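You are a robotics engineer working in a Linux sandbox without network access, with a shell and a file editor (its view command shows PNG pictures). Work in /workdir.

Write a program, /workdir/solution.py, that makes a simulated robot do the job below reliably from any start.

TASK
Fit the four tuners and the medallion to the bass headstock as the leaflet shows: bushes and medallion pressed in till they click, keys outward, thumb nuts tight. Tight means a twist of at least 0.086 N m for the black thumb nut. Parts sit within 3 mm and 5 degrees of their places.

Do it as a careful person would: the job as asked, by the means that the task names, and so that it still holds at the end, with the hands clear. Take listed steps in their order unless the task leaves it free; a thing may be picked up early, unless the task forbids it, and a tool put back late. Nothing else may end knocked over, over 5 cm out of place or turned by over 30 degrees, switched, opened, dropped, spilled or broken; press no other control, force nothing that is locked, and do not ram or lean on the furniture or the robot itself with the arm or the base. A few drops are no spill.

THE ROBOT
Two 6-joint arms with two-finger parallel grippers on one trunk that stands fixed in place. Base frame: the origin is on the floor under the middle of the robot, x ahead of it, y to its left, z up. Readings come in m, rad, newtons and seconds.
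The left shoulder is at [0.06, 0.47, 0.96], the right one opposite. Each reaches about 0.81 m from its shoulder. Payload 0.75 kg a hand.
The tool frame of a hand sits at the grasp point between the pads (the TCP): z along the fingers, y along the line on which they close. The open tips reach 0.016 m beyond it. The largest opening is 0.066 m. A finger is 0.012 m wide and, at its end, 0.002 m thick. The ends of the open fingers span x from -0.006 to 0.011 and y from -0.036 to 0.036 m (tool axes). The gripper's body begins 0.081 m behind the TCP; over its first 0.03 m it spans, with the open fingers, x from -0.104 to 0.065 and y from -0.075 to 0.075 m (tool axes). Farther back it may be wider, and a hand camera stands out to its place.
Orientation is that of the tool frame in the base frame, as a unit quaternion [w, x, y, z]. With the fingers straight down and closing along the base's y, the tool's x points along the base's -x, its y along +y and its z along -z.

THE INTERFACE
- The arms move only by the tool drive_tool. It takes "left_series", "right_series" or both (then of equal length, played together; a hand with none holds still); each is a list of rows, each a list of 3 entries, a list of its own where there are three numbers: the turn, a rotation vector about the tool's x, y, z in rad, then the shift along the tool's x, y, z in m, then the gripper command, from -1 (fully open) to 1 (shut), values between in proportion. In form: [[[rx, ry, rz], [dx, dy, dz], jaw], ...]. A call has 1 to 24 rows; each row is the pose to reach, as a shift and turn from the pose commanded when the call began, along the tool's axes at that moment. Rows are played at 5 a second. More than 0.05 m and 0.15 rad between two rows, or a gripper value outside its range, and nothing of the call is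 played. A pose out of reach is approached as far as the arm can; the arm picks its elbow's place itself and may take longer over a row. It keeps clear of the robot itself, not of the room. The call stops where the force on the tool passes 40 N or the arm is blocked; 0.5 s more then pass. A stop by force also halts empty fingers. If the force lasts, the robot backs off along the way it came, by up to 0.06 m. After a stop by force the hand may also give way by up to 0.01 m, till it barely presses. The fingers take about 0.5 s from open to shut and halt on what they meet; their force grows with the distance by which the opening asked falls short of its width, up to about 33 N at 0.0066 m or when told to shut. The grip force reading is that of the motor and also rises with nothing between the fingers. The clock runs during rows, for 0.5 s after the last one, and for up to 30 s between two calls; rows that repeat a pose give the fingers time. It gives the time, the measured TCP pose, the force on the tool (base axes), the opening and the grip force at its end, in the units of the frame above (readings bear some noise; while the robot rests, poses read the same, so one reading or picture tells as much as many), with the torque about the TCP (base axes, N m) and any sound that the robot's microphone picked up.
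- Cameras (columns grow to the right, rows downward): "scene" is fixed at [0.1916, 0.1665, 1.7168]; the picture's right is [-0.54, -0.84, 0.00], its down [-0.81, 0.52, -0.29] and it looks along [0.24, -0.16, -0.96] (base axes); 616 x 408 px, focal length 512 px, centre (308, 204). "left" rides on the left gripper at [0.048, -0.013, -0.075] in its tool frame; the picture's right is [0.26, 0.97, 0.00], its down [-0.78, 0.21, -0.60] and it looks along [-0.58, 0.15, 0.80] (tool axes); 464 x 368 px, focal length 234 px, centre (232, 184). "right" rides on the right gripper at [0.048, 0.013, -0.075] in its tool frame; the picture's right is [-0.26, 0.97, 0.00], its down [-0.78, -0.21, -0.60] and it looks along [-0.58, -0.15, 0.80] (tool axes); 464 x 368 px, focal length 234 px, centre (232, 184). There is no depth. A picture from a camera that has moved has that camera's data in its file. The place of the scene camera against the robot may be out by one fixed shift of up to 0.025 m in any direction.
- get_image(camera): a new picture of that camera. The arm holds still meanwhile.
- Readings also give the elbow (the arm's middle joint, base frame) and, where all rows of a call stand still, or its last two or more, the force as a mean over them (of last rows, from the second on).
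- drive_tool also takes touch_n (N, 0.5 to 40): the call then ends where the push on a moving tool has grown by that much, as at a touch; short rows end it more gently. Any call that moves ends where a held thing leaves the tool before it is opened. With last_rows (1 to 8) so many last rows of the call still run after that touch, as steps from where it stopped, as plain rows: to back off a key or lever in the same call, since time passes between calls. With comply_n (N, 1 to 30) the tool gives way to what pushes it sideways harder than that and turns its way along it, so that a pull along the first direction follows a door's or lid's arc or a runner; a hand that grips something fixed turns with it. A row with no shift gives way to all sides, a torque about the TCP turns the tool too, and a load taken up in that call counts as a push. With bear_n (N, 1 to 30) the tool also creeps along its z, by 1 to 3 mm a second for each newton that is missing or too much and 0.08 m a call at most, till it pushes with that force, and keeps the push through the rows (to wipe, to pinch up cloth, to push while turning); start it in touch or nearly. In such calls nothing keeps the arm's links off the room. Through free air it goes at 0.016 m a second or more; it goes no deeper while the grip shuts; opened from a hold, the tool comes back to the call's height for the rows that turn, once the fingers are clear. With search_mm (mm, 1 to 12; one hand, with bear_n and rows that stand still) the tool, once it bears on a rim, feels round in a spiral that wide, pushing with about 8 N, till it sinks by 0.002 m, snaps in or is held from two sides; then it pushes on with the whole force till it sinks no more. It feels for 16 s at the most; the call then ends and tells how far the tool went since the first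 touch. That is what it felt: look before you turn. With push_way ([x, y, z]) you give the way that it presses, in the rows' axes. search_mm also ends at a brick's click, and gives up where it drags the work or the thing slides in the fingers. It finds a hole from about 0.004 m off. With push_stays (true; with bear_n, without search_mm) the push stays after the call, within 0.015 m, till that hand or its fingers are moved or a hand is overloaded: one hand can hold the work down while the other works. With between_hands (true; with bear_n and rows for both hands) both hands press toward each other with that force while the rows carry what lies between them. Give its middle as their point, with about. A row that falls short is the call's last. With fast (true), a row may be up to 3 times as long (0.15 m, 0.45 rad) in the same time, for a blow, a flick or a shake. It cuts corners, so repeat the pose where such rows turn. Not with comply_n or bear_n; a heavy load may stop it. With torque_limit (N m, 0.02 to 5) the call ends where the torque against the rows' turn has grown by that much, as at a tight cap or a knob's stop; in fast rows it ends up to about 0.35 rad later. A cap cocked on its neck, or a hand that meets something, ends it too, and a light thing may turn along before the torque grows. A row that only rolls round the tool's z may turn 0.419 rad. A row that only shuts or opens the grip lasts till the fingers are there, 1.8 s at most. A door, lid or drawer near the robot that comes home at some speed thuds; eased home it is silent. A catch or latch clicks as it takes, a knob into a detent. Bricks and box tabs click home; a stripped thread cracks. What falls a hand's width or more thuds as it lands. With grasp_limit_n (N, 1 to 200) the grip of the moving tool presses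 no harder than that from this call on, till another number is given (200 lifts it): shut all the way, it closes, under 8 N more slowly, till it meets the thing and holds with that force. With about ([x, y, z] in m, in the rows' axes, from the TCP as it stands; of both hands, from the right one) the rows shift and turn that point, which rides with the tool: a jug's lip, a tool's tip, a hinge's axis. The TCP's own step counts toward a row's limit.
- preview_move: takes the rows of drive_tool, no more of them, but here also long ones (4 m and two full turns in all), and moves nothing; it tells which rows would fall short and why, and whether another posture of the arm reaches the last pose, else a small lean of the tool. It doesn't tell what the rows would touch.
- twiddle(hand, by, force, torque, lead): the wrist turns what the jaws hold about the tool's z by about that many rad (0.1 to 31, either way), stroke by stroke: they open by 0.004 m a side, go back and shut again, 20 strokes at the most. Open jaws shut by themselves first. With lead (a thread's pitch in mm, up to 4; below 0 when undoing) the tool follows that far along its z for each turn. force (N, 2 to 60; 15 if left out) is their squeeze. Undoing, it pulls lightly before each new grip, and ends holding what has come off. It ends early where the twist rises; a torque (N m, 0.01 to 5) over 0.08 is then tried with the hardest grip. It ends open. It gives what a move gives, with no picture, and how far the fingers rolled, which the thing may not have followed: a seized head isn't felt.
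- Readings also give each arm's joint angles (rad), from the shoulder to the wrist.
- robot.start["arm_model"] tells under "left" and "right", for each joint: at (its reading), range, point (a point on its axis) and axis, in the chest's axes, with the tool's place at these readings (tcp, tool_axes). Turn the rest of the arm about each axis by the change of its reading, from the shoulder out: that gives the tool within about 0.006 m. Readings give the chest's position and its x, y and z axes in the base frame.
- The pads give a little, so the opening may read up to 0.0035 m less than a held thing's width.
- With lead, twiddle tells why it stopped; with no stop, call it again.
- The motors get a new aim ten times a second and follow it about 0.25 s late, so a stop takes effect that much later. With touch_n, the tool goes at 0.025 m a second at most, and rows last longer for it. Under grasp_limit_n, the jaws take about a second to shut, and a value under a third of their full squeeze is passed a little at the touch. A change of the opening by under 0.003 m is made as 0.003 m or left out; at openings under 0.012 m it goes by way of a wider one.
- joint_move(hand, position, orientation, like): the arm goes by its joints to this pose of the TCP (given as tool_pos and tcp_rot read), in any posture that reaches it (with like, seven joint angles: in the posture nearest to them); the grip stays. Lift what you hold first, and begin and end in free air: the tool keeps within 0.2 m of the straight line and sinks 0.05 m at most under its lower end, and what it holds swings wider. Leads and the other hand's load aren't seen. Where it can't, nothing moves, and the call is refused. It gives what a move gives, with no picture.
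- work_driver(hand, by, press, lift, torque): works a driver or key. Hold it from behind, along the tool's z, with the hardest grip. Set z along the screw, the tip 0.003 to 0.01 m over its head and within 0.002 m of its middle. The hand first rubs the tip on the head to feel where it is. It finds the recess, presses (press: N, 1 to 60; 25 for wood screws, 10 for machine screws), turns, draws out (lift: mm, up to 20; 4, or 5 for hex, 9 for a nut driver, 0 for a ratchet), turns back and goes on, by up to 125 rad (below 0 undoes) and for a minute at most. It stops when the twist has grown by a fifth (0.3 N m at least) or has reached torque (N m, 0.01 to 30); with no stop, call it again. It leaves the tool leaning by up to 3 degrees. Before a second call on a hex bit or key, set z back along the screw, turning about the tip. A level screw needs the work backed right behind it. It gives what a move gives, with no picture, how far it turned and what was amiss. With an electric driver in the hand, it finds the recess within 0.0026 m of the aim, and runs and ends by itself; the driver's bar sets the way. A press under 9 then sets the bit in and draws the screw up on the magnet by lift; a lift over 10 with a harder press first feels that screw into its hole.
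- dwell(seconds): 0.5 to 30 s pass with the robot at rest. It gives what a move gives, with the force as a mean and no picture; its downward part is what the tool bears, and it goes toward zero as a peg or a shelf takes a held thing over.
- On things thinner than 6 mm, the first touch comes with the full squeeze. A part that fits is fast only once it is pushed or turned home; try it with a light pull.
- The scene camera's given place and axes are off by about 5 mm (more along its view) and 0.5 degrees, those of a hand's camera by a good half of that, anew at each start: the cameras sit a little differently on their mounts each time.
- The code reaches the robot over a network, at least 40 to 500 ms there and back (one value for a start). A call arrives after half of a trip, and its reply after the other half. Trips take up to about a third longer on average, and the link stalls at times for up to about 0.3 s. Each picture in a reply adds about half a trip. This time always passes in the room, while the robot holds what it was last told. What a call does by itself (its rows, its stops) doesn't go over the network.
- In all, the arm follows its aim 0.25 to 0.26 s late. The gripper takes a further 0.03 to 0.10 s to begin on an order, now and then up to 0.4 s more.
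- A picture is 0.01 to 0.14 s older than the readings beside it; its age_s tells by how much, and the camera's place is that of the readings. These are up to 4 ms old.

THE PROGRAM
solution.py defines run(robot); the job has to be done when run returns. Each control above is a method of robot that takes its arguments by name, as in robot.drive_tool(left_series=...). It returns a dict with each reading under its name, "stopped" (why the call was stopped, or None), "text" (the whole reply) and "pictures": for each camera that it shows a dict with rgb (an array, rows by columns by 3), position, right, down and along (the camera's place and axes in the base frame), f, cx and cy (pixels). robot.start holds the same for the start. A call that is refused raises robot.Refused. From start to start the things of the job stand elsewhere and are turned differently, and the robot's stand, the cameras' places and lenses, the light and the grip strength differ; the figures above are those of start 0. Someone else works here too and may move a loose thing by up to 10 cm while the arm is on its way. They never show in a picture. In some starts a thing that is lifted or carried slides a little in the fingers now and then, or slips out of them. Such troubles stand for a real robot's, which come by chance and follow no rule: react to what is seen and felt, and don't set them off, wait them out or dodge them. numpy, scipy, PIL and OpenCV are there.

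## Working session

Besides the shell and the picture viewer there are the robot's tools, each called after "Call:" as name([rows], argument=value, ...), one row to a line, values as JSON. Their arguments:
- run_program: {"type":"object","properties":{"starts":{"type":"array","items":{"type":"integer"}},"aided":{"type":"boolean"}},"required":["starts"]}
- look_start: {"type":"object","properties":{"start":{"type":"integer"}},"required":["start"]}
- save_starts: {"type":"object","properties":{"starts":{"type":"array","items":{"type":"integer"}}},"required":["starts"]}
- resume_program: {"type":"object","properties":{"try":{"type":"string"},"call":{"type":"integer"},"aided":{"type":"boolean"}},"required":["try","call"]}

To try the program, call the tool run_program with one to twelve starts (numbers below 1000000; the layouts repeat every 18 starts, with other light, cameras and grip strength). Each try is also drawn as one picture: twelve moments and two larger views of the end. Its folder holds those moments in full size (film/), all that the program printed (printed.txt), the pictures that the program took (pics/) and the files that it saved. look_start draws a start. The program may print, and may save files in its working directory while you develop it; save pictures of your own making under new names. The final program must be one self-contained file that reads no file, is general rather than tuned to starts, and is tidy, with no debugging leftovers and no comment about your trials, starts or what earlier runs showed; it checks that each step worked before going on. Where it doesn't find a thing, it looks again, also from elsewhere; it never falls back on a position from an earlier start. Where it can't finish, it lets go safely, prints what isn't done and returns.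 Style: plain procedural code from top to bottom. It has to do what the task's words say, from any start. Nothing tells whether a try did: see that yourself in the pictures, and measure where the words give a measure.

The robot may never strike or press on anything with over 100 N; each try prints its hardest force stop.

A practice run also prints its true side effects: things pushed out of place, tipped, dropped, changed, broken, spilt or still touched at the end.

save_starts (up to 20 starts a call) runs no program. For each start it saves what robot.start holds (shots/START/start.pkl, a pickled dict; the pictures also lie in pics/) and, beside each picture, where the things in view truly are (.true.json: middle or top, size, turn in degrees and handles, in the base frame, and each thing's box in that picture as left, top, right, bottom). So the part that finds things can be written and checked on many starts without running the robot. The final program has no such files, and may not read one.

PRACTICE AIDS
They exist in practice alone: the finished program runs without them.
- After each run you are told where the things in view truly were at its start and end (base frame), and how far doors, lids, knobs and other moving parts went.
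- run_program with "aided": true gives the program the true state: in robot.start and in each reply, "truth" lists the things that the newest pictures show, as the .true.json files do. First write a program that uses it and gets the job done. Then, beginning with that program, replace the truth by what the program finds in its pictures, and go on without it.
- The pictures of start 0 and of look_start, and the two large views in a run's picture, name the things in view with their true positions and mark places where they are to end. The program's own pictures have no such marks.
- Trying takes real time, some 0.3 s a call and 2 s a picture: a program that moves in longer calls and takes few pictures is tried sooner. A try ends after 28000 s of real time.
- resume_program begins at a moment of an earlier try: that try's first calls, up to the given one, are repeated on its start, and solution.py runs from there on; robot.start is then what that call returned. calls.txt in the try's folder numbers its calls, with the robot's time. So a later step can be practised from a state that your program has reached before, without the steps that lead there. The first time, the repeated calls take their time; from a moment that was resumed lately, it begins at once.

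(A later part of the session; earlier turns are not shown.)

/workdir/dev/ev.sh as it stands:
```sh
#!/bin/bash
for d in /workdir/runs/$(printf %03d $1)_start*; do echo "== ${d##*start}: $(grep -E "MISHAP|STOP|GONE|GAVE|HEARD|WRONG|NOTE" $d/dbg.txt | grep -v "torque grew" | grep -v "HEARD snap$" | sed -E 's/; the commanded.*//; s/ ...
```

Call:
run_program(starts=[131,132,133,134,135,136,137,138,139,140,141,142])

```text
start 131: the program ran to its end; ended at 4023 s after 2719 calls; force stops 0; side effects: none; picture: runs/073_start131/film.png
truly, at the start (base frame, m): tuner plate middle [0.449, 0.16, 0.746], turned -105.0 degrees; geared string post middle [0.441, -0.069, 0.769], turned -90.0 degrees; tuner plate middle [0.372, 0.328, 0.746], turned -75.0 degrees; geared string post middle [0.441, -0.123, 0.769], turned -90.0 degrees; tuner plate middle [0.568, 0.216, 0.746], turned -83.0 degrees; geared string post middle [0.441, -0.177, 0.769], turned -90.0 degrees; tuner plate middle [0.503, 0.332, 0.746], turned -78.0 degrees; geared string post middle [0.441, -0.231, 0.769], turned -90.0 degrees; brass bush middle [0.361, 0.18, 0.757], turned -90.0 degrees; black thumb nut middle [0.361, -0.07, 0.766], turned -90.0 degrees; brass bush middle [0.361, 0.13, 0.757], turned -90.0 degrees; black thumb nut middle [0.361, -0.12, 0.766], turned -90.0 degrees; brass bush middle [0.361, 0.08, 0.757], turned -90.0 degrees; black thumb nut middle [0.361, -0.17, 0.766], turned -90.0 degrees; brass bush middle [0.361, 0.03, 0.757], turned -90.0 degrees; black thumb nut middle [0.361, -0.22, 0.766], turned -90.0 degrees
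truly, at the end (base frame, m): tuner plate middle [0.579, 0.018, 0.79], turned 91.0 degrees; tuner plate middle [0.578, 0.087, 0.79], turned 90.0 degrees; geared string post middle [0.554, 0.088, 0.772], turned -66.0 degrees; tuner plate middle [0.488, 0.039, 0.79], turned -90.0 degrees; tuner plate middle [0.487, 0.109, 0.79], turned -90.0 degrees; geared string post middle [0.554, 0.018, 0.772], turned -77.0 degrees; black thumb nut middle [0.554, 0.111, 0.796], turned -64.0 degrees; black thumb nut middle [0.554, 0.041, 0.796], turned -89.0 degrees; black thumb nut middle [0.512, 0.015, 0.796], turned -83.0 degrees; round blue medallion middle [0.524, -0.037, 0.79], turned -80.0 degrees; cream wound coil middle [0.587, 0.478, 0.746], turned -87.0 degrees
Trouble with a medallion: no loose medallion is to be seen
Trouble with a medallion: no loose medallion is to be seen
Trouble with a medallion: no loose medallion is to be seen
Trouble with a medallion: no loose medallion is to be seen
Trouble with a medallion: no loose medallion is to be seen
Trouble with a medallion: no loose medallion is to be seen
Trouble with a medallion: no loose medallion is to be seen
Trouble with a medallion: no loose medallion is to be seen
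Trouble with a medallion: no loose medallion is to be seen
Trouble with a medallion: no loose medallion is to be seen
Trouble with a medallion: no loose medallion is to be seen
Trouble with a medallion: no loose medallion is to be seen
Stopped: a medallion could not be fitted. Not fitted: medallion.

start 132: the program ran to its end; ended at 2748 s after 1516 calls; force stops 1, the hardest at 40 N; side effects: none; picture: runs/073_start132/film.png
truly, at the start (base frame, m): tuner plate middle [0.462, 0.142, 0.746], turned -95.0 degrees; geared string post middle [0.441, -0.069, 0.769], turned -90.0 degrees; tuner plate middle [0.449, 0.309, 0.746], turned -96.0 degrees; geared string post middle [0.441, -0.123, 0.769], turned -90.0 degrees; tuner plate middle [0.578, 0.178, 0.746], turned -77.0 degrees; geared string post middle [0.441, -0.177, 0.769], turned -90.0 degrees; tuner plate middle [0.561, 0.315, 0.746], turned -62.0 degrees; geared string post middle [0.441, -0.231, 0.769], turned -90.0 degrees; brass bush middle [0.352, 0.163, 0.757], turned -88.0 degrees; black thumb nut middle [0.361, -0.07, 0.766], turned -90.0 degrees; brass bush middle [0.362, 0.129, 0.757], turned -84.0 degrees; black thumb nut middle [0.361, -0.12, 0.766], turned -90.0 degrees; brass bush middle [0.361, 0.08, 0.757], turned -90.0 degrees; black thumb nut middle [0.361, -0.17, 0.766], turned -90.0 degrees; brass bush middle [0.361, 0.03, 0.757], turned -90.0 degrees; black thumb nut middle [0.361, -0.22, 0.766], turned -90.0 degrees
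truly, at the end (base frame, m): tuner plate middle [0.578, 0.017, 0.79], turned 90.0 degrees; geared string post middle [0.441, -0.069, 0.769], turned -90.0 degrees; tuner plate middle [0.578, 0.088, 0.79], turned 90.0 degrees; geared string post middle [0.441, -0.123, 0.769], turned -90.0 degrees; tuner plate middle [0.488, 0.039, 0.79], turned -90.0 degrees; geared string post middle [0.441, -0.177, 0.769], turned -90.0 degrees; tuner plate middle [0.487, 0.109, 0.79], turned -90.0 degrees; geared string post middle [0.441, -0.231, 0.769], turned -90.0 degrees; brass bush middle [0.512, 0.108, 0.78], turned -82.0 degrees; black thumb nut middle [0.512, 0.085, 0.796], turned -72.0 degrees; brass bush middle [0.512, 0.038, 0.78], turned -80.0 degrees; black thumb nut middle [0.554, 0.041, 0.796], turned -89.0 degrees; brass bush middle [0.554, 0.018, 0.78], turned -87.0 degrees; black thumb nut middle [0.512, 0.014, 0.796], turned -176.0 degrees; round blue medallion middle [0.361, -0.02, 0.757], turned -90.0 degrees; black wound coil middle [0.527, 0.478, 0.746], turned -94.0 degrees
Trouble with a nut: stopped in row 10 (right hand): the held thing left the tool; the commanded pose is now the measured one
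Trouble with a nut: the nut is not on its stud
Trouble with a nut: the nut is not on its stud
Trouble with a nut: the nut is not on its stud
Trouble with a nut: the nut is not on its stud
Trouble with a nut: the nut is not on its stud
Trouble with a nut: the nut is not on its stud
Trouble with a nut: the nut is not on its stud
Trouble with a nut: no loose nut is to be seen
Trouble with a nut: the nut is not on its stud
Trouble with a nut: no loose nut is to be seen
Trouble with a nut: the nut is not on its stud
Trouble with a nut: the nut is not on its stud
Stopped: a nut could not be fitted. Not fitted: nut, post, post, post, post, medallion.

start 133: the program ran to its end; ended at 2231 s after 1499 calls; force stops 0; side effects: none; picture: runs/073_start133/film.png
truly, at the start (base frame, m): tuner plate middle [0.465, 0.181, 0.746], turned -120.0 degrees; geared string post middle [0.441, -0.069, 0.769], turned -90.0 degrees; tuner plate middle [0.447, 0.325, 0.746], turned -121.0 degrees; geared string post middle [0.441, -0.123, 0.769], turned -90.0 degrees; tuner plate middle [0.573, 0.219, 0.746], turned -92.0 degrees; geared string post middle [0.441, -0.177, 0.769], turned -90.0 degrees; tuner plate middle [0.607, 0.351, 0.746], turned -84.0 degrees; geared string post middle [0.441, -0.231, 0.769], turned -90.0 degrees; brass bush middle [0.352, 0.193, 0.757], turned -78.0 degrees; black thumb nut middle [0.361, -0.07, 0.766], turned -90.0 degrees; brass bush middle [0.368, 0.143, 0.757], turned -92.0 degrees; black thumb nut middle [0.361, -0.12, 0.766], turned -90.0 degrees; brass bush middle [0.361, 0.08, 0.757], turned -90.0 degrees; black thumb nut middle [0.361, -0.17, 0.766], turned -90.0 degrees; brass bush middle [0.361, 0.03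, 0.757], turned -90.0 degrees; black thumb nut middle [0.361, -0.22, 0.766], turned -90.0 degrees
truly, at the end (base frame, m): tuner plate middle [0.578, 0.018, 0.79], turned 90.0 degrees; geared string post middle [0.512, 0.108, 0.772], turned -68.0 degrees; tuner plate middle [0.578, 0.088, 0.79], turned 90.0 degrees; tuner plate middle [0.488, 0.039, 0.79], turned -91.0 degrees; geared string post middle [0.512, 0.038, 0.772], turned -72.0 degrees; tuner plate middle [0.488, 0.108, 0.79], turned -89.0 degrees; geared string post middle [0.554, 0.018, 0.772], turned -78.0 degrees; black thumb nut middle [0.554, 0.111, 0.796], turned -51.0 degrees; black thumb nut middle [0.512, 0.085, 0.796], turned -80.0 degrees; black thumb nut middle [0.554, 0.041, 0.796], turned -65.0 degrees; brass bush middle [0.554, 0.018, 0.78], turned -82.0 degrees; black thumb nut middle [0.512, 0.015, 0.796], turned -98.0 degrees; round blue medallion middle [0.533, -0.024, 0.783], turned -102.0 degrees; red jumper middle [0.461, 0.484, 0.748], turned -78.0 degrees; black wound coil middle [0.527, 0.478, 0.746], turned -94.0 degrees; cream wound coil middle [0.587, 0.478, 0.746], turned -87.0 degrees
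All parts are at their seats.

start 134: the program ran to its end; ended at 2373 s after 1466 calls; force stops 0; side effects: none; picture: runs/073_start134/film.png
truly, at the start (base frame, m): tuner plate middle [0.454, 0.121, 0.746], turned -86.0 degrees; geared string post middle [0.441, -0.069, 0.769], turned -90.0 degrees; tuner plate middle [0.47, 0.325, 0.746], turned -85.0 degrees; geared string post middle [0.441, -0.123, 0.769], turned -90.0 degrees; tuner plate middle [0.569, 0.184, 0.746], turned -78.0 degrees; geared string post middle [0.441, -0.177, 0.769], turned -90.0 degrees; tuner plate middle [0.58, 0.338, 0.746], turned -94.0 degrees; geared string post middle [0.441, -0.231, 0.769], turned -90.0 degrees; brass bush middle [0.361, 0.18, 0.757], turned -90.0 degrees; black thumb nut middle [0.361, -0.07, 0.766], turned -90.0 degrees; brass bush middle [0.36, 0.115, 0.757], turned -75.0 degrees; black thumb nut middle [0.361, -0.12, 0.766], turned -90.0 degrees; brass bush middle [0.361, 0.08, 0.757], turned -90.0 degrees; black thumb nut middle [0.361, -0.17, 0.766], turned -90.0 degrees; brass bush middle [0.355, 0.015, 0.757], turned -95.0 degrees; black thumb nut middle [0.361, -0.22, 0.766], turned -90.0 degrees
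truly, at the end (base frame, m): tuner plate middle [0.578, 0.018, 0.79], turned 90.0 degrees; geared string post middle [0.512, 0.108, 0.772], turned -71.0 degrees; tuner plate middle [0.578, 0.088, 0.79], turned 90.0 degrees; geared string post middle [0.554, 0.088, 0.772], turned -67.0 degrees; tuner plate middle [0.488, 0.039, 0.79], turned -90.0 degrees; geared string post middle [0.512, 0.038, 0.772], turned -82.0 degrees; tuner plate middle [0.487, 0.108, 0.79], turned -89.0 degrees; geared string post middle [0.554, 0.018, 0.772], turned -73.0 degrees; black thumb nut middle [0.554, 0.111, 0.796], turned -49.0 degrees; black thumb nut middle [0.512, 0.085, 0.796], turned -82.0 degrees; black thumb nut middle [0.554, 0.041, 0.796], turned -79.0 degrees; brass bush middle [0.554, 0.018, 0.78], turned -81.0 degrees; black thumb nut middle [0.512, 0.015, 0.796], turned -93.0 degrees; round blue medallion middle [0.533, -0.024, 0.783], turned -102.0 degrees; red jumper middle [0.461, 0.484, 0.748], turned -78.0 degrees; steel pole piece middle [0.371, 0.513, 0.755], turned -90.0 degrees
All parts are at their seats.

start 135: the program ran to its end; ended at 2660 s after 1416 calls; force stops 0; side effects: none; picture: runs/073_start135/film.png
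truly, at the start (base frame, m): tuner plate middle [0.446, 0.148, 0.746], turned -73.0 degrees; geared string post middle [0.441, -0.069, 0.769], turned -90.0 degrees; tuner plate middle [0.445, 0.299, 0.746], turned -90.0 degrees; geared string post middle [0.441, -0.123, 0.769], turned -90.0 degrees; tuner plate middle [0.558, 0.193, 0.746], turned -92.0 degrees; geared string post middle [0.441, -0.177, 0.769], turned -90.0 degrees; tuner plate middle [0.58, 0.336, 0.746], turned -101.0 degrees; geared string post middle [0.441, -0.231, 0.769], turned -90.0 degrees; brass bush middle [0.361, 0.18, 0.757], turned -90.0 degrees; black thumb nut middle [0.361, -0.07, 0.766], turned -90.0 degrees; brass bush middle [0.361, 0.13, 0.757], turned -90.0 degrees; black thumb nut middle [0.361, -0.12, 0.766], turned -90.0 degrees; brass bush middle [0.361, 0.08, 0.757], turned -90.0 degrees; black thumb nut middle [0.361, -0.17, 0.766], turned -90.0 degrees; brass bush middle [0.361, 0.03, 0.757], turned -90.0 degrees; black thumb nut middle [0.361, -0.22, 0.766], turned -90.0 degrees
truly, at the end (base frame, m): tuner plate middle [0.578, 0.016, 0.79], turned 88.0 degrees; geared string post middle [0.512, 0.108, 0.772], turned -72.0 degrees; tuner plate middle [0.578, 0.088, 0.79], turned 90.0 degrees; geared string post middle [0.554, 0.088, 0.772], turned -66.0 degrees; tuner plate middle [0.488, 0.039, 0.79], turned -90.0 degrees; geared string post middle [0.512, 0.038, 0.772], turned -88.0 degrees; tuner plate middle [0.487, 0.109, 0.79], turned -90.0 degrees; geared string post middle [0.554, 0.018, 0.772], turned -74.0 degrees; black thumb nut middle [0.554, 0.111, 0.796], turned -59.0 degrees; black thumb nut middle [0.512, 0.085, 0.796], turned -68.0 degrees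; black thumb nut middle [0.554, 0.041, 0.796], turned -96.0 degrees; brass bush middle [0.554, 0.018, 0.78], turned -67.0 degrees; black thumb nut middle [0.512, 0.015, 0.796], turned -80.0 degrees; round blue medallion middle [0.533, -0.024, 0.783], turned -103.0 degrees; black wound coil middle [0.527, 0.478, 0.746], turned -94.0 degrees; cream wound coil middle [0.587, 0.478, 0.746], turned -87.0 degrees
All parts are at their seats.

start 136: the program ran to its end; ended at 2432 s after 1515 calls; force stops 0; side effects: none; picture: runs/073_start136/film.png
truly, at the start (base frame, m): tuner plate middle [0.452, 0.125, 0.746], turned -86.0 degrees; geared string post middle [0.441, -0.069, 0.769], turned -90.0 degrees; tuner plate middle [0.443, 0.311, 0.746], turned -107.0 degrees; geared string post middle [0.441, -0.123, 0.769], turned -90.0 degrees; tuner plate middle [0.557, 0.202, 0.746], turned -80.0 degrees; geared string post middle [0.441, -0.177, 0.769], turned -90.0 degrees; tuner plate middle [0.583, 0.346, 0.746], turned -77.0 degrees; geared string post middle [0.441, -0.231, 0.769], turned -90.0 degrees; brass bush middle [0.361, 0.18, 0.757], turned -90.0 degrees; black thumb nut middle [0.361, -0.07, 0.766], turned -90.0 degrees; brass bush middle [0.361, 0.129, 0.757], turned -86.0 degrees; black thumb nut middle [0.361, -0.12, 0.766], turned -90.0 degrees; brass bush middle [0.361, 0.08, 0.757], turned -90.0 degrees; black thumb nut middle [0.361, -0.17, 0.766], turned -90.0 degrees; brass bush middle [0.354, 0.045, 0.757], turned -94.0 degrees; black thumb nut middle [0.361, -0.22, 0.766], turned -90.0 degrees
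truly, at the end (base frame, m): tuner plate middle [0.578, 0.018, 0.79], turned 90.0 degrees; geared string post middle [0.512, 0.108, 0.772], turned -78.0 degrees; tuner plate middle [0.578, 0.087, 0.79], turned 90.0 degrees; tuner plate middle [0.488, 0.038, 0.79], turned -90.0 degrees; geared string post middle [0.512, 0.038, 0.772], turned -80.0 degrees; tuner plate middle [0.488, 0.109, 0.79], turned -90.0 degrees; geared string post middle [0.554, 0.018, 0.772], turned -86.0 degrees; black thumb nut middle [0.512, 0.085, 0.796], turned -88.0 degrees; black thumb nut middle [0.554, 0.041, 0.796], turned -63.0 degrees; brass bush middle [0.554, 0.018, 0.78], turned -80.0 degrees; black thumb nut middle [0.512, 0.015, 0.796], turned -122.0 degrees; round blue medallion middle [0.533, -0.024, 0.783], turned -98.0 degrees; red jumper middle [0.461, 0.484, 0.748], turned -78.0 degrees; black wound coil middle [0.527, 0.478, 0.746], turned -94.0 degrees; cream wound coil middle [0.587, 0.478, 0.746], turned -87.0 degrees
All parts are at their seats.

start 137: the program ran to its end; ended at 2278 s after 1522 calls; force stops 0; side effects: none; picture: runs/073_start137/film.png
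truly, at the start (base frame, m): tuner plate middle [0.465, 0.171, 0.746], turned -104.0 degrees; geared string post middle [0.441, -0.069, 0.769], turned -90.0 degrees; tuner plate middle [0.407, 0.273, 0.746], turned -95.0 degrees; geared string post middle [0.441, -0.123, 0.769], turned -90.0 degrees; tuner plate middle [0.576, 0.194, 0.746], turned -84.0 degrees; geared string post middle [0.441, -0.177, 0.769], turned -90.0 degrees; tuner plate middle [0.569, 0.319, 0.746], turned -63.0 degrees; geared string post middle [0.441, -0.231, 0.769], turned -90.0 degrees; brass bush middle [0.352, 0.166, 0.757], turned -80.0 degrees; black thumb nut middle [0.361, -0.07, 0.766], turned -90.0 degrees; brass bush middle [0.361, 0.13, 0.757], turned -90.0 degrees; black thumb nut middle [0.361, -0.12, 0.766], turned -90.0 degrees; brass bush middle [0.361, 0.08, 0.757], turned -90.0 degrees; black thumb nut middle [0.361, -0.17, 0.766], turned -90.0 degrees; brass bush middle [0.373, 0.016, 0.757], turned -89.0 degrees; black thumb nut middle [0.361, -0.22, 0.766], turned -90.0 degrees
truly, at the end (base frame, m): tuner plate middle [0.578, 0.018, 0.79], turned 90.0 degrees; geared string post middle [0.512, 0.108, 0.772], turned -72.0 degrees; tuner plate middle [0.579, 0.087, 0.79], turned 90.0 degrees; tuner plate middle [0.488, 0.038, 0.79], turned -90.0 degrees; geared string post middle [0.512, 0.038, 0.772], turned -71.0 degrees; tuner plate middle [0.487, 0.109, 0.79], turned -89.0 degrees; geared string post middle [0.554, 0.018, 0.772], turned -79.0 degrees; black thumb nut middle [0.512, 0.085, 0.796], turned -76.0 degrees; black thumb nut middle [0.554, 0.041, 0.796], turned -82.0 degrees; brass bush middle [0.554, 0.018, 0.78], turned -65.0 degrees; black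 thumb nut middle [0.512, 0.015, 0.796], turned -96.0 degrees; black wound coil middle [0.527, 0.478, 0.746], turned -94.0 degrees; cream wound coil middle [0.587, 0.478, 0.746], turned -87.0 degrees
All parts are at their seats.

start 138: the program ran to its end; ended at 2283 s after 1467 calls; force stops 0; side effects: none; picture: runs/073_start138/film.png
truly, at the start (base frame, m): tuner plate middle [0.451, 0.163, 0.746], turned -77.0 degrees; geared string post middle [0.441, -0.069, 0.769], turned -90.0 degrees; tuner plate middle [0.407, 0.343, 0.746], turned -111.0 degrees; geared string post middle [0.441, -0.123, 0.769], turned -90.0 degrees; tuner plate middle [0.553, 0.22, 0.746], turned -89.0 degrees; geared string post middle [0.441, -0.177, 0.769], turned -90.0 degrees; tuner plate middle [0.67, 0.317, 0.746], turned -89.0 degrees; geared string post middle [0.441, -0.231, 0.769], turned -90.0 degrees; brass bush middle [0.369, 0.166, 0.757], turned -97.0 degrees; black thumb nut middle [0.361, -0.07, 0.766], turned -90.0 degrees; brass bush middle [0.361, 0.13, 0.757], turned -90.0 degrees; black thumb nut middle [0.361, -0.12, 0.766], turned -90.0 degrees; brass bush middle [0.35, 0.093, 0.757], turned -88.0 degrees; black thumb nut middle [0.361, -0.17, 0.766], turned -90.0 degrees; brass bush middle [0.372, 0.048, 0.757], turned -89.0 degrees; black thumb nut middle [0.361, -0.22, 0.766], turned -90.0 degrees
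truly, at the end (base frame, m): tuner plate middle [0.578, 0.017, 0.79], turned 88.0 degrees; geared string post middle [0.512, 0.108, 0.772], turned -75.0 degrees; tuner plate middle [0.578, 0.087, 0.79], turned 90.0 degrees; geared string post middle [0.554, 0.088, 0.772], turned -67.0 degrees; tuner plate middle [0.487, 0.109, 0.79], turned -90.0 degrees; geared string post middle [0.512, 0.038, 0.772], turned -81.0 degrees; tuner plate middle [0.488, 0.039, 0.79], turned -90.0 degrees; geared string post middle [0.554, 0.018, 0.772], turned -75.0 degrees; black thumb nut middle [0.554, 0.111, 0.796], turned -63.0 degrees; black thumb nut middle [0.512, 0.085, 0.796], turned -76.0 degrees; black thumb nut middle [0.554, 0.041, 0.796], turned -65.0 degrees; brass bush middle [0.554, 0.018, 0.78], turned -76.0 degrees; black thumb nut middle [0.512, 0.015, 0.796], turned -83.0 degrees; red jumper middle [0.461, 0.484, 0.748], turned -78.0 degrees; black wound coil middle [0.527, 0.478, 0.746], turned -94.0 degrees; cream wound coil middle [0.587, 0.478, 0.746], turned -87.0 degrees
All parts are at their seats.

start 139: the program ran to its end; ended at 2193 s after 1461 calls; force stops 0; side effects: none; picture: runs/073_start139/film.png
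truly, at the start (base frame, m): tuner plate middle [0.47, 0.202, 0.746], turned -86.0 degrees; geared string post middle [0.441, -0.069, 0.769], turned -90.0 degrees; tuner plate middle [0.452, 0.329, 0.746], turned -127.0 degrees; geared string post middle [0.441, -0.123, 0.769], turned -90.0 degrees; tuner plate middle [0.571, 0.21, 0.746], turned -89.0 degrees; geared string post middle [0.441, -0.177, 0.769], turned -90.0 degrees; tuner plate middle [0.697, 0.293, 0.746], turned -102.0 degrees; geared string post middle [0.441, -0.231, 0.769], turned -90.0 degrees; brass bush middle [0.361, 0.18, 0.757], turned -95.0 degrees; black thumb nut middle [0.361, -0.07, 0.766], turned -90.0 degrees; brass bush middle [0.355, 0.115, 0.757], turned -86.0 degrees; black thumb nut middle [0.361, -0.12, 0.766], turned -90.0 degrees; brass bush middle [0.361, 0.08, 0.757], turned -90.0 degrees; black thumb nut middle [0.361, -0.17, 0.766], turned -90.0 degrees; brass bush middle [0.361, 0.03, 0.757], turned -90.0 degrees; black thumb nut middle [0.361, -0.22, 0.766], turned -90.0 degrees
truly, at the end (base frame, m): tuner plate middle [0.578, 0.017, 0.79], turned 89.0 degrees; geared string post middle [0.512, 0.108, 0.772], turned -72.0 degrees; tuner plate middle [0.578, 0.088, 0.79], turned 90.0 degrees; geared string post middle [0.554, 0.088, 0.772], turned -69.0 degrees; tuner plate middle [0.487, 0.108, 0.79], turned -88.0 degrees; geared string post middle [0.512, 0.038, 0.772], turned -76.0 degrees; tuner plate middle [0.487, 0.039, 0.79], turned -90.0 degrees; geared string post middle [0.554, 0.018, 0.772], turned -80.0 degrees; black thumb nut middle [0.554, 0.111, 0.796], turned -52.0 degrees; black thumb nut middle [0.512, 0.085, 0.796], turned -76.0 degrees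; black thumb nut middle [0.554, 0.041, 0.796], turned -83.0 degrees; brass bush middle [0.554, 0.018, 0.78], turned -78.0 degrees; black thumb nut middle [0.512, 0.015, 0.796], turned -95.0 degrees; round blue medallion middle [0.533, -0.024, 0.783], turned -101.0 degrees; red jumper middle [0.461, 0.484, 0.748], turned -78.0 degrees; black wound coil middle [0.527, 0.478, 0.746], turned -94.0 degrees
All parts are at their seats.

start 140: the program ran to its end; ended at 2264 s after 1519 calls; force stops 0; side effects: none; picture: runs/073_start140/film.png
truly, at the start (base frame, m): tuner plate middle [0.461, 0.171, 0.746], turned -117.0 degrees; geared string post middle [0.441, -0.069, 0.769], turned -90.0 degrees; tuner plate middle [0.409, 0.295, 0.746], turned -127.0 degrees; geared string post middle [0.441, -0.123, 0.769], turned -90.0 degrees; tuner plate middle [0.591, 0.203, 0.746], turned -87.0 degrees; geared string post middle [0.441, -0.177, 0.769], turned -90.0 degrees; tuner plate middle [0.697, 0.299, 0.746], turned -47.0 degrees; geared string post middle [0.441, -0.231, 0.769], turned -90.0 degrees; brass bush middle [0.358, 0.165, 0.757], turned -92.0 degrees; black thumb nut middle [0.361, -0.07, 0.766], turned -90.0 degrees; brass bush middle [0.368, 0.115, 0.757], turned -98.0 degrees; black thumb nut middle [0.361, -0.12, 0.766], turned -90.0 degrees; brass bush middle [0.361, 0.08, 0.757], turned -90.0 degrees; black thumb nut middle [0.361, -0.17, 0.766], turned -90.0 degrees; brass bush middle [0.353, 0.016, 0.757], turned -89.0 degrees; black thumb nut middle [0.361, -0.22, 0.766], turned -90.0 degrees
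truly, at the end (base frame, m): tuner plate middle [0.578, 0.018, 0.79], turned 90.0 degrees; geared string post middle [0.512, 0.108, 0.772], turned -76.0 degrees; tuner plate middle [0.578, 0.087, 0.79], turned 90.0 degrees; geared string post middle [0.554, 0.088, 0.772], turned -75.0 degrees; tuner plate middle [0.488, 0.108, 0.79], turned -90.0 degrees; geared string post middle [0.512, 0.038, 0.772], turned -80.0 degrees; tuner plate middle [0.487, 0.039, 0.79], turned -90.0 degrees; geared string post middle [0.554, 0.018, 0.772], turned -81.0 degrees; black thumb nut middle [0.554, 0.111, 0.796], turned -70.0 degrees; black thumb nut middle [0.512, 0.085, 0.796], turned -64.0 degrees; black thumb nut middle [0.554, 0.041, 0.796], turned -62.0 degrees; brass bush middle [0.554, 0.018, 0.78], turned -72.0 degrees; black thumb nut middle [0.512, 0.015, 0.796], turned -84.0 degrees; red jumper middle [0.461, 0.484, 0.748], turned -78.0 degrees; black wound coil middle [0.527, 0.478, 0.746], turned -94.0 degrees; cream wound coil middle [0.587, 0.478, 0.746], turned -87.0 degrees
All parts are at their seats.

start 141: the program ran to its end; ended at 2084 s after 1391 calls; force stops 1, the hardest at 40 N; side effects: none; picture: runs/073_start141/film.png
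truly, at the start (base frame, m): tuner plate middle [0.445, 0.088, 0.746], turned -90.0 degrees; geared string post middle [0.441, -0.069, 0.769], turned -90.0 degrees; tuner plate middle [0.428, 0.304, 0.746], turned -120.0 degrees; geared string post middle [0.441, -0.123, 0.769], turned -90.0 degrees; tuner plate middle [0.512, 0.196, 0.746], turned -84.0 degrees; geared string post middle [0.441, -0.177, 0.769], turned -90.0 degrees; tuner plate middle [0.56, 0.351, 0.746], turned -87.0 degrees; geared string post middle [0.441, -0.231, 0.769], turned -90.0 degrees; brass bush middle [0.371, 0.166, 0.757], turned -93.0 degrees; black thumb nut middle [0.361, -0.07, 0.766], turned -90.0 degrees; brass bush middle [0.352, 0.116, 0.757], turned -87.0 degrees; black thumb nut middle [0.361, -0.12, 0.766], turned -90.0 degrees; brass bush middle [0.361, 0.08, 0.757], turned -90.0 degrees; black thumb nut middle [0.361, -0.17, 0.766], turned -90.0 degrees; brass bush middle [0.361, 0.03, 0.757], turned -90.0 degrees; black thumb nut middle [0.361, -0.22, 0.766], turned -90.0 degrees
truly, at the end (base frame, m): tuner plate middle [0.578, 0.017, 0.79], turned 89.0 degrees; geared string post middle [0.512, 0.108, 0.772], turned -78.0 degrees; tuner plate middle [0.578, 0.088, 0.79], turned 90.0 degrees; geared string post middle [0.554, 0.088, 0.772], turned -72.0 degrees; tuner plate middle [0.488, 0.038, 0.79], turned -90.0 degrees; geared string post middle [0.512, 0.038, 0.772], turned -81.0 degrees; tuner plate middle [0.488, 0.108, 0.79], turned -90.0 degrees; geared string post middle [0.554, 0.018, 0.772], turned -73.0 degrees; black thumb nut middle [0.554, 0.111, 0.796], turned -83.0 degrees; black thumb nut middle [0.512, 0.085, 0.796], turned -60.0 degrees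; black thumb nut middle [0.554, 0.041, 0.796], turned -74.0 degrees; brass bush middle [0.554, 0.018, 0.78], turned -77.0 degrees; black thumb nut middle [0.512, 0.015, 0.796], turned -95.0 degrees; red jumper middle [0.461, 0.484, 0.748], turned -78.0 degrees; black wound coil middle [0.527, 0.478, 0.746], turned -94.0 degrees; cream wound coil middle [0.587, 0.478, 0.746], turned -87.0 degrees
All parts are at their seats.

start 142: the program ran to its end; ended at 2154 s after 1451 calls; force stops 0; side effects: none; picture: runs/073_start142/film.png
truly, at the start (base frame, m): tuner plate middle [0.45, 0.182, 0.746], turned -67.0 degrees; geared string post middle [0.441, -0.069, 0.769], turned -90.0 degrees; tuner plate middle [0.414, 0.327, 0.746], turned -74.0 degrees; geared string post middle [0.441, -0.123, 0.769], turned -90.0 degrees; tuner plate middle [0.579, 0.196, 0.746], turned -77.0 degrees; geared string post middle [0.441, -0.177, 0.769], turned -90.0 degrees; tuner plate middle [0.579, 0.319, 0.746], turned -84.0 degrees; geared string post middle [0.441, -0.231, 0.769], turned -90.0 degrees; brass bush middle [0.354, 0.166, 0.757], turned -99.0 degrees; black thumb nut middle [0.361, -0.07, 0.766], turned -90.0 degrees; brass bush middle [0.361, 0.13, 0.757], turned -90.0 degrees; black thumb nut middle [0.361, -0.12, 0.766], turned -90.0 degrees; brass bush middle [0.361, 0.08, 0.757], turned -90.0 degrees; black thumb nut middle [0.361, -0.17, 0.766], turned -90.0 degrees; brass bush middle [0.368, 0.015, 0.757], turned -90.0 degrees; black thumb nut middle [0.361, -0.22, 0.766], turned -90.0 degrees
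truly, at the end (base frame, m): tuner plate middle [0.578, 0.017, 0.79], turned 89.0 degrees; geared string post middle [0.512, 0.108, 0.772], turned -78.0 degrees; tuner plate middle [0.578, 0.088, 0.79], turned 90.0 degrees; geared string post middle [0.554, 0.088, 0.772], turned -72.0 degrees; tuner plate middle [0.488, 0.039, 0.79], turned -90.0 degrees; geared string post middle [0.512, 0.038, 0.772], turned -78.0 degrees; tuner plate middle [0.488, 0.109, 0.79], turned -90.0 degrees; geared string post middle [0.554, 0.018, 0.772], turned -84.0 degrees; black thumb nut middle [0.554, 0.111, 0.796], turned -63.0 degrees; black thumb nut middle [0.512, 0.085, 0.796], turned -58.0 degrees; black thumb nut middle [0.554, 0.041, 0.796], turned -139.0 degrees; brass bush middle [0.554, 0.018, 0.78], turned -77.0 degrees; black thumb nut middle [0.512, 0.015, 0.796], turned -77.0 degrees; round blue medallion middle [0.533, -0.024, 0.783], turned -102.0 degrees; cream wound coil middle [0.587, 0.478, 0.746], turned -87.0 degrees
All parts are at their seats.
```

```bash
cd /workdir; dev/ev.sh 073 6 2>&1 | cut -c1-200 | head -70; grep -n "FETCH medallion" runs/073_start131/dbg.txt
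```

```text
== 1: 
== 10: 
== 16: 
== 24: 
== 25: 
== 28: 
697:1469 2399s FETCH medallion right lean 21
```

```bash
cd /workdir; cat dev/d.py dev/ev.sh; cat src/z_dev.py; cat src/i_nut.py src/j_post.py
```

```text
import sys,re,glob
a=sys.argv[1].split(':');lo=int(sys.argv[2]) if sys.argv[2:] else 0;hi=int(sys.argv[3]) if sys.argv[3:] else 1e9
last=None;out=[]
for l in open(f'/workdir/runs/{int(a[0]):03d}_start{a[1]}/dbg.txt'):
    l=re.sub(r'\s+',' ',l).replace('[ ','[').replace(' ]',']').replace('; the commanded pose is now the measured one','').replace('-0. ','0 ').replace('-0.]','0]').replace('. ',' ').replace('.]',']').replace(' 0 0 0 0]',']').replace('truth ','').strip()
    w=l.split()
    if not lo<=int(w[0])<=hi or w[2]=='regrip': continue
    k=w[2]
    if k=='peck': t=re.search(r'\[.*?\]',l).group(0).strip('[]').split()[2]
    elif k=='twist': t=w[3][1:]+'/'+w[4][1:]
    elif k=='turned': t=w[3]
    elif k=='press': t=w[3]+re.search(r'\[.*?\]',l).group(0)
    elif k=='peek' and last=='turned': k='turned';t='(z%s t%s y%s)'%(w[5][3:-1],w[7],w[9]) if w[3:] else ''
    elif k=='STOP' and 'torque grew' in l: k='turned';t='STOP'
    else: out.append(l);last=None;continue
    if k==last: out[-1]+=' '+t
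    else: out.append(f'{w[0]} {w[1]} {k} {t}')
    last=k
print('\n'.join(out))
#!/bin/bash
for d in /workdir/runs/$(printf %03d $1)_start*; do echo "== ${d##*start}: $(grep -E "MISHAP|STOP|GONE|GAVE|HEARD|WRONG|NOTE" $d/dbg.txt | grep -v "torque grew" | grep -v "HEARD snap$" | sed -E 's/; the commanded.*//; s/\(the readings.*//; s/stopped in //; s/ hand\)/)/; s/ [0-9]+s / /; s/the force on the tool passed its limit at //; s/the held thing //' | grep -v "MISHAP row" | tr -s ' ' | head -${2:-8} | tr '\n' '|')"; done


import pickle, sys
np.set_printoptions(precision=2, suppress=True, linewidth=200)
LOG = []
class Counted:
    def __init__(s, robot): s.robot = robot; s.n = 0; s.truth = None; s.Refused = robot.Refused
    def __getattr__(s, name):
        def call(**k):
            r = getattr(s.robot, name)(**k); s.n += 1
            if name == 'get_image' and r.get('heard'): dbg('HEARD in picture', r['heard'])
            if name == 'get_image': s.truth = r.get('truth'); s.raw = r['pictures'][k['camera']]['rgb']
            return r
        return call
_begin = begin
def begin(robot): _begin(robot); state["robot"] = Counted(robot)
_run = run
def run(robot):
    try: _run(robot)
    finally: save()
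_take = take
TAG = ['']
def take(hand):
    s = _take(hand); r = state['robot']
    LOG.append({**s, 'rgb': np.array(r.raw, np.uint8), 'n': r.n, 'truth': r.truth, 'tag': TAG[0]})
    return s
MOVES = []
_play = play
def play(hand, aims, gap=None, **o):
    q0 = true_joints(hand); a0 = aim(hand); r = _play(hand, aims, gap, **o)
    MOVES.append(dict(hand=hand, n=state['robot'].n, q0=q0, a0=a0, a=aim(hand), q=true_joints(hand), rows=len(aims), F=reading(hand, 'wrist_force'), T=reading(hand, 'ft_torque'), t=state['reading']['time'], tag=TAG[0]))
    if r: dbg('STOP', r)
    if state['reading'].get('heard'): dbg('HEARD', state['reading']['heard'])
    return r
def keep(): return {k: v for k, v in state.items() if k not in ('robot', 'reading', 'shots')}
def save(): pickle.dump((keep(), LOG), open('log.pkl', 'wb')); pickle.dump(MOVES, open('moves.pkl', 'wb'))
def checkpoint(name):
    TAG[0] = name
    pickle.dump({**keep(), 'reading': {k: v for k, v in state['reading'].items() if k != 'pictures'}}, open(f'ck_{state["robot"].n}.pkl', 'wb')); dbg('CHECKPOINT', name)
def restore(robot, run, n):
    begin(robot); state.update(pickle.load(open(f'/workdir/runs/{run}/ck_{n}.pkl', 'rb'))); state['robot'].n = n; fix()
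def fix():
    H = state.get('head')
    if H is not None and H.ndim == 1: state['head'] = pose_at(H[:3], rot_z(H[3]))
def P6(p, ref=np.eye(4)):
    p = np.linalg.inv(ref) @ p; return np.r_[spot_on(p) / MM, rotvec(p[:3, :3]) / DEG].round(1)
def load(run):
    import glob
    a = run.split(':'); st, L = pickle.load(open(sorted(glob.glob(f'/workdir/runs/{int(a[0]):03d}_*' + ('t' + a[1] if a[1:] else '')))[0] + '/log.pkl', 'rb'))
    state.clear(); state["drift"] = {h: np.zeros(6) for h in HANDS}; state.update(st); fix()
    for s in L: s['raw'] = s['rgb']; s['rgb'] = cv2.GaussianBlur(s['rgb'].astype(np.float32), (0, 0), 0.7)
    return L
def show(t, h, point=None, ref=None):
    p = where(h, TIP if point is None else point); A = rot_z(bearing(h, p)); r = state['reading']
    dbg(t, ((p - ref) @ A * 1e3).round(1), 'F', (reading(h, 'wrist_force') @ A).round().astype(int), 'gap', reading(h, 'finger_gap'))
def extra():
    return ' | '.join(l for l in state['reading']['text'].split('\n') if not l.startswith(('time', 'left_', 'right_', 'chest', 'left joints', 'right joints', 'stops so far')))
def truth(name, near):
    T = [t for t in state['robot'].truth or [] if name in t['name']]
    if not T: return ''
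    t = min(T, key=lambda t: norm(t['centre'] - near[:3])); return f"truth {t['centre']} tilt {t['tilt']} yaw {t['yaw']}"
def peek(h, name, near):
    if state['robot'].truth is not None: take(h); dbg('peek', truth(name, near))
def dbg(*a):
    if 'robot' not in state: return print(*a)
    with open('dbg.txt', 'a') as f: print(state['robot'].n, '%.0fs' % state['reading']['time'], *a, file=f)
def observer(h='right'):
    p = np.array([0.47, -0.06, 0.87]) if h == 'right' else np.array([0.44, 0.17, 0.86])
    R = attitude(bearing(h, p) + SIDE[h] * -0.6, 22 * DEG, 0); swing(h, p + [-0.05, 0.08 * SIDE[h], 0.1], R); swing(h, p, R)
def tilt_of(pose): return np.arccos(np.clip(pose[2, 2], -1, 1))


# ---------------------------------------------------------------- the thumb nuts

NUT_GAP = 0.031
ROLL_LIMIT = 2.75
ROLL_STIFFNESS = 8.0
THREAD = 37.0
TWIST = 0.21


def stroke(hand, angle):
    """Rolls the hand about the line from the wrist to the pads; tells whether the nut withstood that."""
    centre, axes = where(hand, PAD), tool(hand)[1]
    line_of_roll = (PAD + UP * HAND_LENGTH) / norm(PAD + UP * HAND_LENGTH)
    frames = [axes @ rot(line_of_roll * part) for part in np.linspace(0, angle, int(angle / 0.135) + 2)]
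    aims = [steer(hand, inverse(hand, centre - frame @ PAD, frame), 0, -2 * UP) for frame in frames]
    return bool(play(hand, aims, torque_limit=0.025 + 0.12 * np.arccos(-axes[2, 2])))


def regrip(hand, place, roll, squeeze, heading=0.0):
    """Lets go of a nut, rolls the hand above it and takes hold again, as upright as the reach allows."""
    lean = np.arccos(-reaching(hand, place, 8 * DEG, PAD, 0.582)[2, 2])
    axes = attitude(bearing(hand, place) + heading, lean, roll)
    above = steer(hand, inverse(hand, place + UP * 0.016 - axes @ PAD, axes))
    set_gap(hand, NUT_GAP)
    play(hand, [np.r_[above[:5], aim(hand)[5]]] * 2 + [above])
    slide(hand, PAD, place, axes, 0.008)
    settle(hand, PAD, place, 0.7 * MM, 1 * MM)
    if set_gap(hand, 0, grasp_limit_n=squeeze) < 12 * MM:
        raise RuntimeError("the nut is not on its stud")
    show('regrip lean %.0f' % (lean / DEG), hand, PAD, place)


def is_tight(hand, place):
    """Twists a nut about its own axis in small steps; tells whether it stands firm against that."""
    regrip(hand, place, 0.0, 200, 0.3)
    centre, axes = where(hand, PAD), tool(hand)[1]
    twist, firm = 0.0, 0
    for _ in range(30):
        turned = rotvec(axes @ tool(hand)[1].T)[2]
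        frame = rot_z(-turned - TWIST / ROLL_STIFFNESS * (1.2 if twist > 0.85 * TWIST else 1.5)) @ axes
        q = inverse(hand, centre - frame @ PAD, frame)
        if turned > 0.6 or play(hand, [steer(hand, q, (q - true_joints(hand)) * np.eye(6)[0])] * 2):
            return False
        twist = (q[5] - true_joints(hand)[5]) * ROLL_STIFFNESS
        dbg('twist %.2f %.2f %.3f' % (twist, -reading(hand, 'ft_torque')[2], turned))
        firm += twist > 0.75 * TWIST
        if firm == 5:
            return True
    return False


def screw_down(seat):
    """Turns a nut down to its seat, stroke by stroke; tells whether it has got tight.

    The first strokes start with both pads level, so that the nut meets its thread straight.
    """
    top = spot_on(state["head"], *seat)
    hand = min(HANDS, key=lambda hand: norm(top - SHOULDER[hand]))
    top = spot_on(head_in(look_at(hand, top, 0.135), seat), *seat)
    travel(hand, PAD, top + UP * 0.015, flipped(hand, top, lean_for(hand, top)), gap=NUT_GAP)
    turned = state["turned"]
    for _ in range(22):
        half = np.clip((THREAD - turned) / 2, 0.6, ROLL_LIMIT)
        first, last = (-0.25, 0.3) if turned < 0.8 else (-0.25, half) if turned < 1.5 else (-half, half)
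        place = top - UP * (0.7 + 4.8 * min(turned / THREAD, 1)) * MM
        regrip(hand, place, first, 14)
        stopped = stroke(hand, last - first)
        turned = state["turned"] = turned + true_joints(hand)[5] - first
        show('turned %.1f' % turned, hand, PAD, place)
        peek(hand, 'nut', place)
        if (turned > THREAD - 0.3 or stopped and turned > THREAD / 2) and is_tight(hand, place):
            set_gap(hand, NUT_GAP)
            peek(hand, 'nut', place)
            rise(hand)
            return True
    return False




# ---------------------------------------------------------------- the string posts

DABS = [[(0, 0), (-1.5, 0)], [(-0.5, 0), (-2, 0), (1, 0)], [(-0.5, 0.8), (-0.5, -0.8)], [(-0.5, -0.8), (-1.5, 0.8)]]


def post_profile(ray, outward):
    """The outline of an upright post, seen along a ray, as far as the fingers leave it free."""
    ahead = ray * [1, 1, 0] / norm(ray[:2])
    across = np.cross(ahead, UP) * np.sign(np.cross(ahead, UP) @ outward)
    edges = [(1, 10.8, z) for z in range(9)] + [(side, 6.6, z) for side in (1, -1) for z in np.r_[18:33, 43:49:0.5]]
    sides = [[(side * radius * across - z * UP) * MM, side * across, UP, ANY] for side, radius, z in edges]
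    foot, gear = ring(6.3, ANY, z=-49), ring(10.8, ANY)
    return np.r_[sides, foot[foot[:, 1] @ ahead < 0], gear[(gear[:, 1] @ ahead > 0) & (gear[:, 1] @ across > 0)]]


def check_swing(hand, held, leeway):
    """Gives a post's pose in the tool frame, anew if the other hand's camera shows it swung by more than leeway."""
    other, top = other_than(hand), where(hand, spot_on(held))
    outward = rot_z(np.arctan2(*tool(hand)[1][1::-1, 2]))[:, 0]
    guesses = np.mgrid[-4:4.1:0.4, -3:3.1:1.5, -25:25:0.4].reshape(3, -1).T
    shifts = guesses[:, :2] @ [outward, UP] * MM
    turns = Rotation.from_rotvec(guesses[:, 2:] * np.cross(outward, UP) * DEG).as_matrix()
    scores = 0
    try:
        look_from_side(other, top - UP * 0.02)
        for height in (26, 17, 8):
            slide(hand, spot_on(held), top + UP * height * MM)
            shot, here = {**take(other), "slack": state["side slack"][other]}, where(hand, spot_on(held))
            shape = post_profile(here - camera(shot)[0], outward)
            pixels, onward = (project(shot, camera(shot), here + shifts[:, None] + points @ turns.transpose(0, 2, 1))
                              for points in (shape[:, 0], shape[:, 0] + shape[:, 2] * 1e-4))
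            scores -= np.mean(edges_at(shot, pixels) * np.exp(-2j * np.angle((onward - pixels) @ [1, 1j])), 1).real
            LOG[-1]['post'] = (here, outward)
    finally:
        park(other)
    dbg('swing', guesses[scores.argmax()], round(scores.max() / 3, 2), truth('post', here))
    seen = pose_at(spot_on(held), tool(hand)[1].T @ turns[scores.argmax()])
    return seen if norm(seen[:3, 2] - held[:3, 2]) > leeway else held


def lower_post(hand, held, place, attempt):
    """Dabs a post's foot on a few spots till it drops into its bush, and lowers it there; gives how far it sank."""
    foot, axes = spot_on(held, z=-LENGTHS["post"]), flipped(hand, place, np.arccos(-held[2, 2]))
    for x, y in DABS[attempt % len(DABS)]:
        spot = place + flipped(hand, place, 0) @ [x, y, 0] * MM
        slide(hand, foot, spot + UP * 4 * MM, axes)
        settle(hand, foot, spot + UP * 2.5 * MM, 0.5 * MM, 1.2 * MM, 3)
        dbg('dab', x, y)
        if feel_down(hand, foot, spot, 5 * MM, 3) > 3.5 * MM:
            return feel_down(hand, foot, np.r_[where(hand, foot)[:2], place[2]], DEPTHS["post"] * MM, 8, PUSHES["post"])
        nudge(hand, foot, UP * 4 * MM)
        peek(hand, 'post', spot)
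    return 0.0
```

```bash
cd /workdir; ls runs | tail -20; python dev/d.py 73:131 1460 1560 | cut -c1-260
```

```text
071_start122
072_start104
072_start106
072_start122
072_start129
072_start28
072_start37
072_start40
073_start131
073_start132
073_start133
073_start134
073_start135
073_start136
073_start137
073_start138
073_start139
073_start140
073_start141
073_start142
1462 2392s head [0.1 -0.6 0 0 0 -0.2] 0.72
1462 2392s sight3 [-0.1 0.6 -2 0 0 0] 0.68
1462 2392s sight3 [-0.8 -1.5 2.5 0 0 0] 0.32
1462 2392s placed 0.68
1462 2392s CHECKPOINT medallion
1469 2399s sight3 [0 0.1 1.5 0 0 0] 0.97
1469 2399s FETCH medallion right lean 21
1473 2404s sight1 [0.2 0.1] 0.97
1480 2414s at [0.7 0.5 0.3] F [4 0 -1] gap 0.0339
1482 2415s hold [0 -0.1] 0.97 tilt 0.0 gap 0.0182
1483 2418s held [-1.7 -1.5 65.7] F [-2 1 -1] gap 0.0182
1486 2422s hold [0 0] 0.91 tilt 0.9 gap 0.0182
1486 2422s head [-0.1 -0.7 -0.3 0 0 -0.1] 0.62
1487 2424s peck 5 5.1 0.4 0.5 0.2 0.1 0 0.1 0 -0.1 0.1 -0.1 -0.2 -0.2
1501 2441s hold [0.2 0.7] 0.87 tilt 0.5 gap 0.0182
1501 2441s askew 1.1
1503 2443s hold [0.2 0.7 0 0 0 0.1] 0.88 tilt 0.5 gap 0.0182
1503 2443s head [0.2 -0.2 -0.1 0 0 -0.1] 0.6
1504 2444s peck 1.2 0 -0.4 -0.4 -0.1 -0.1 -0.1 0 -0.1 -0.1 -0.6 -0.7 -0.7 -0.9 -0.9 -1.2 -1.3 -1.4
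1522 2467s hold [0.2 2] 0.36 tilt 1.6 gap 0.0182
1522 2467s askew 1.7
1524 2469s hold [0.3 1.4] 0.38 tilt 0.6 gap 0.0182
1524 2469s head [0.4 -0.2 0 0 0 -0.2] 0.56
1525 2470s peck -1.5 -1.2 -1.6 -1.7 -1.7 -1.8 -1.5 -1.8 -1.8 -1.9 -1.9 -1.9 -2 -2 -2 -2 -2.1 -2.1
1542 2493s NOTE tilted [1.58 3.04 -4.69]
1543 2493s hold [-0.2 0 0 0 0 0.3] 0.37 tilt 3.2 gap 0.0182
1543 2493s askew 2.1
1545 2495s hold [-0.2 0.1] 0.39 tilt 0.5 gap 0.0182
1545 2495s head [0 -0.3 -0.1 0 0 -0.1] 0.57
1546 2496s peck 0.3 -1 -2 -2 -2.1 -2.2 -2.3 -2.2 -2.2 -2.4 -2.3 -2.4 -2.5 -2.3 -2.3
```

```bash
cd /workdir; grep -n "MISHAP\|STOP\|CHECKPOINT nut\|HEARD" runs/073_start132/dbg.txt | grep -v "torque grew" | cut -c1-200 | head -40; cat dev/vis.py
```

```text
167:316 510s STOP stopped in row 2 (left hand): the force on the tool passed its limit at 40 N (the readings are from after the stop); the commanded pose is now the measured one
192:348 558s HEARD snap
220:386 615s HEARD snap
260:438 694s HEARD snap
370:663 1108s CHECKPOINT nut
416:780 1370s CHECKPOINT nut
471:909 1658s CHECKPOINT nut
519:1037 1942s CHECKPOINT nut
528:1061 1984s STOP stopped in row 10 (right hand): the held thing left the tool; the commanded pose is now the measured one
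529:1061 1984s MISHAP stopped in row 10 (right hand): the held thing left the tool; the commanded pose is now the measured one
554:1153 2131s MISHAP the nut is not on its stud
559:1170 2161s MISHAP the nut is not on its stud
564:1188 2193s MISHAP the nut is not on its stud
569:1208 2227s MISHAP the nut is not on its stud
574:1225 2258s MISHAP the nut is not on its stud
579:1244 2291s MISHAP the nut is not on its stud
584:1262 2322s MISHAP the nut is not on its stud
590:1348 2464s MISHAP no loose nut is to be seen
595:1369 2501s MISHAP the nut is not on its stud
601:1459 2649s MISHAP no loose nut is to be seen
611:1493 2704s MISHAP the nut is not on its stud
616:1512 2738s MISHAP the nut is not on its stud
from lib import *
from mont import mont
def draw(s,shapes=(),scale=1,centre=None,half=60,eye=None):
    eye=camera(s) if eye is None else eye
    im=s['raw'][...,::-1];o=np.zeros(2)
    if centre is not None:
        c=project(s,eye,np.array(centre)) if len(centre)==3 else np.array(centre);o=(c-half).round();im=cv2.warpAffine(im,np.array([[1,0,-o[0]],[0,1,-o[1]]],float),(2*half,2*half))
    im=cv2.resize(im,None,fx=scale,fy=scale,interpolation=cv2.INTER_CUBIC if scale>1 else cv2.INTER_AREA)
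    for k,sh in enumerate(shapes):
        for u in project(s,eye,sh[:,0] if sh.ndim==3 else sh):
            u=(u-o+0.5)*scale-0.5
            if abs(u).max()<5000: cv2.circle(im,(int(round(u[0])),int(round(u[1]))),1 if scale>1.9 else 0,[(0,255,0),(0,0,255),(255,0,255),(255,0,0)][k%4],-1)
    cv2.putText(im,f"{s['n']} {s['tag']}",(3,12),0,0.4,(0,255,0),1)
    return im
def out(ims,cols): mont(ims,'/workdir/v/m.png',cols)
```

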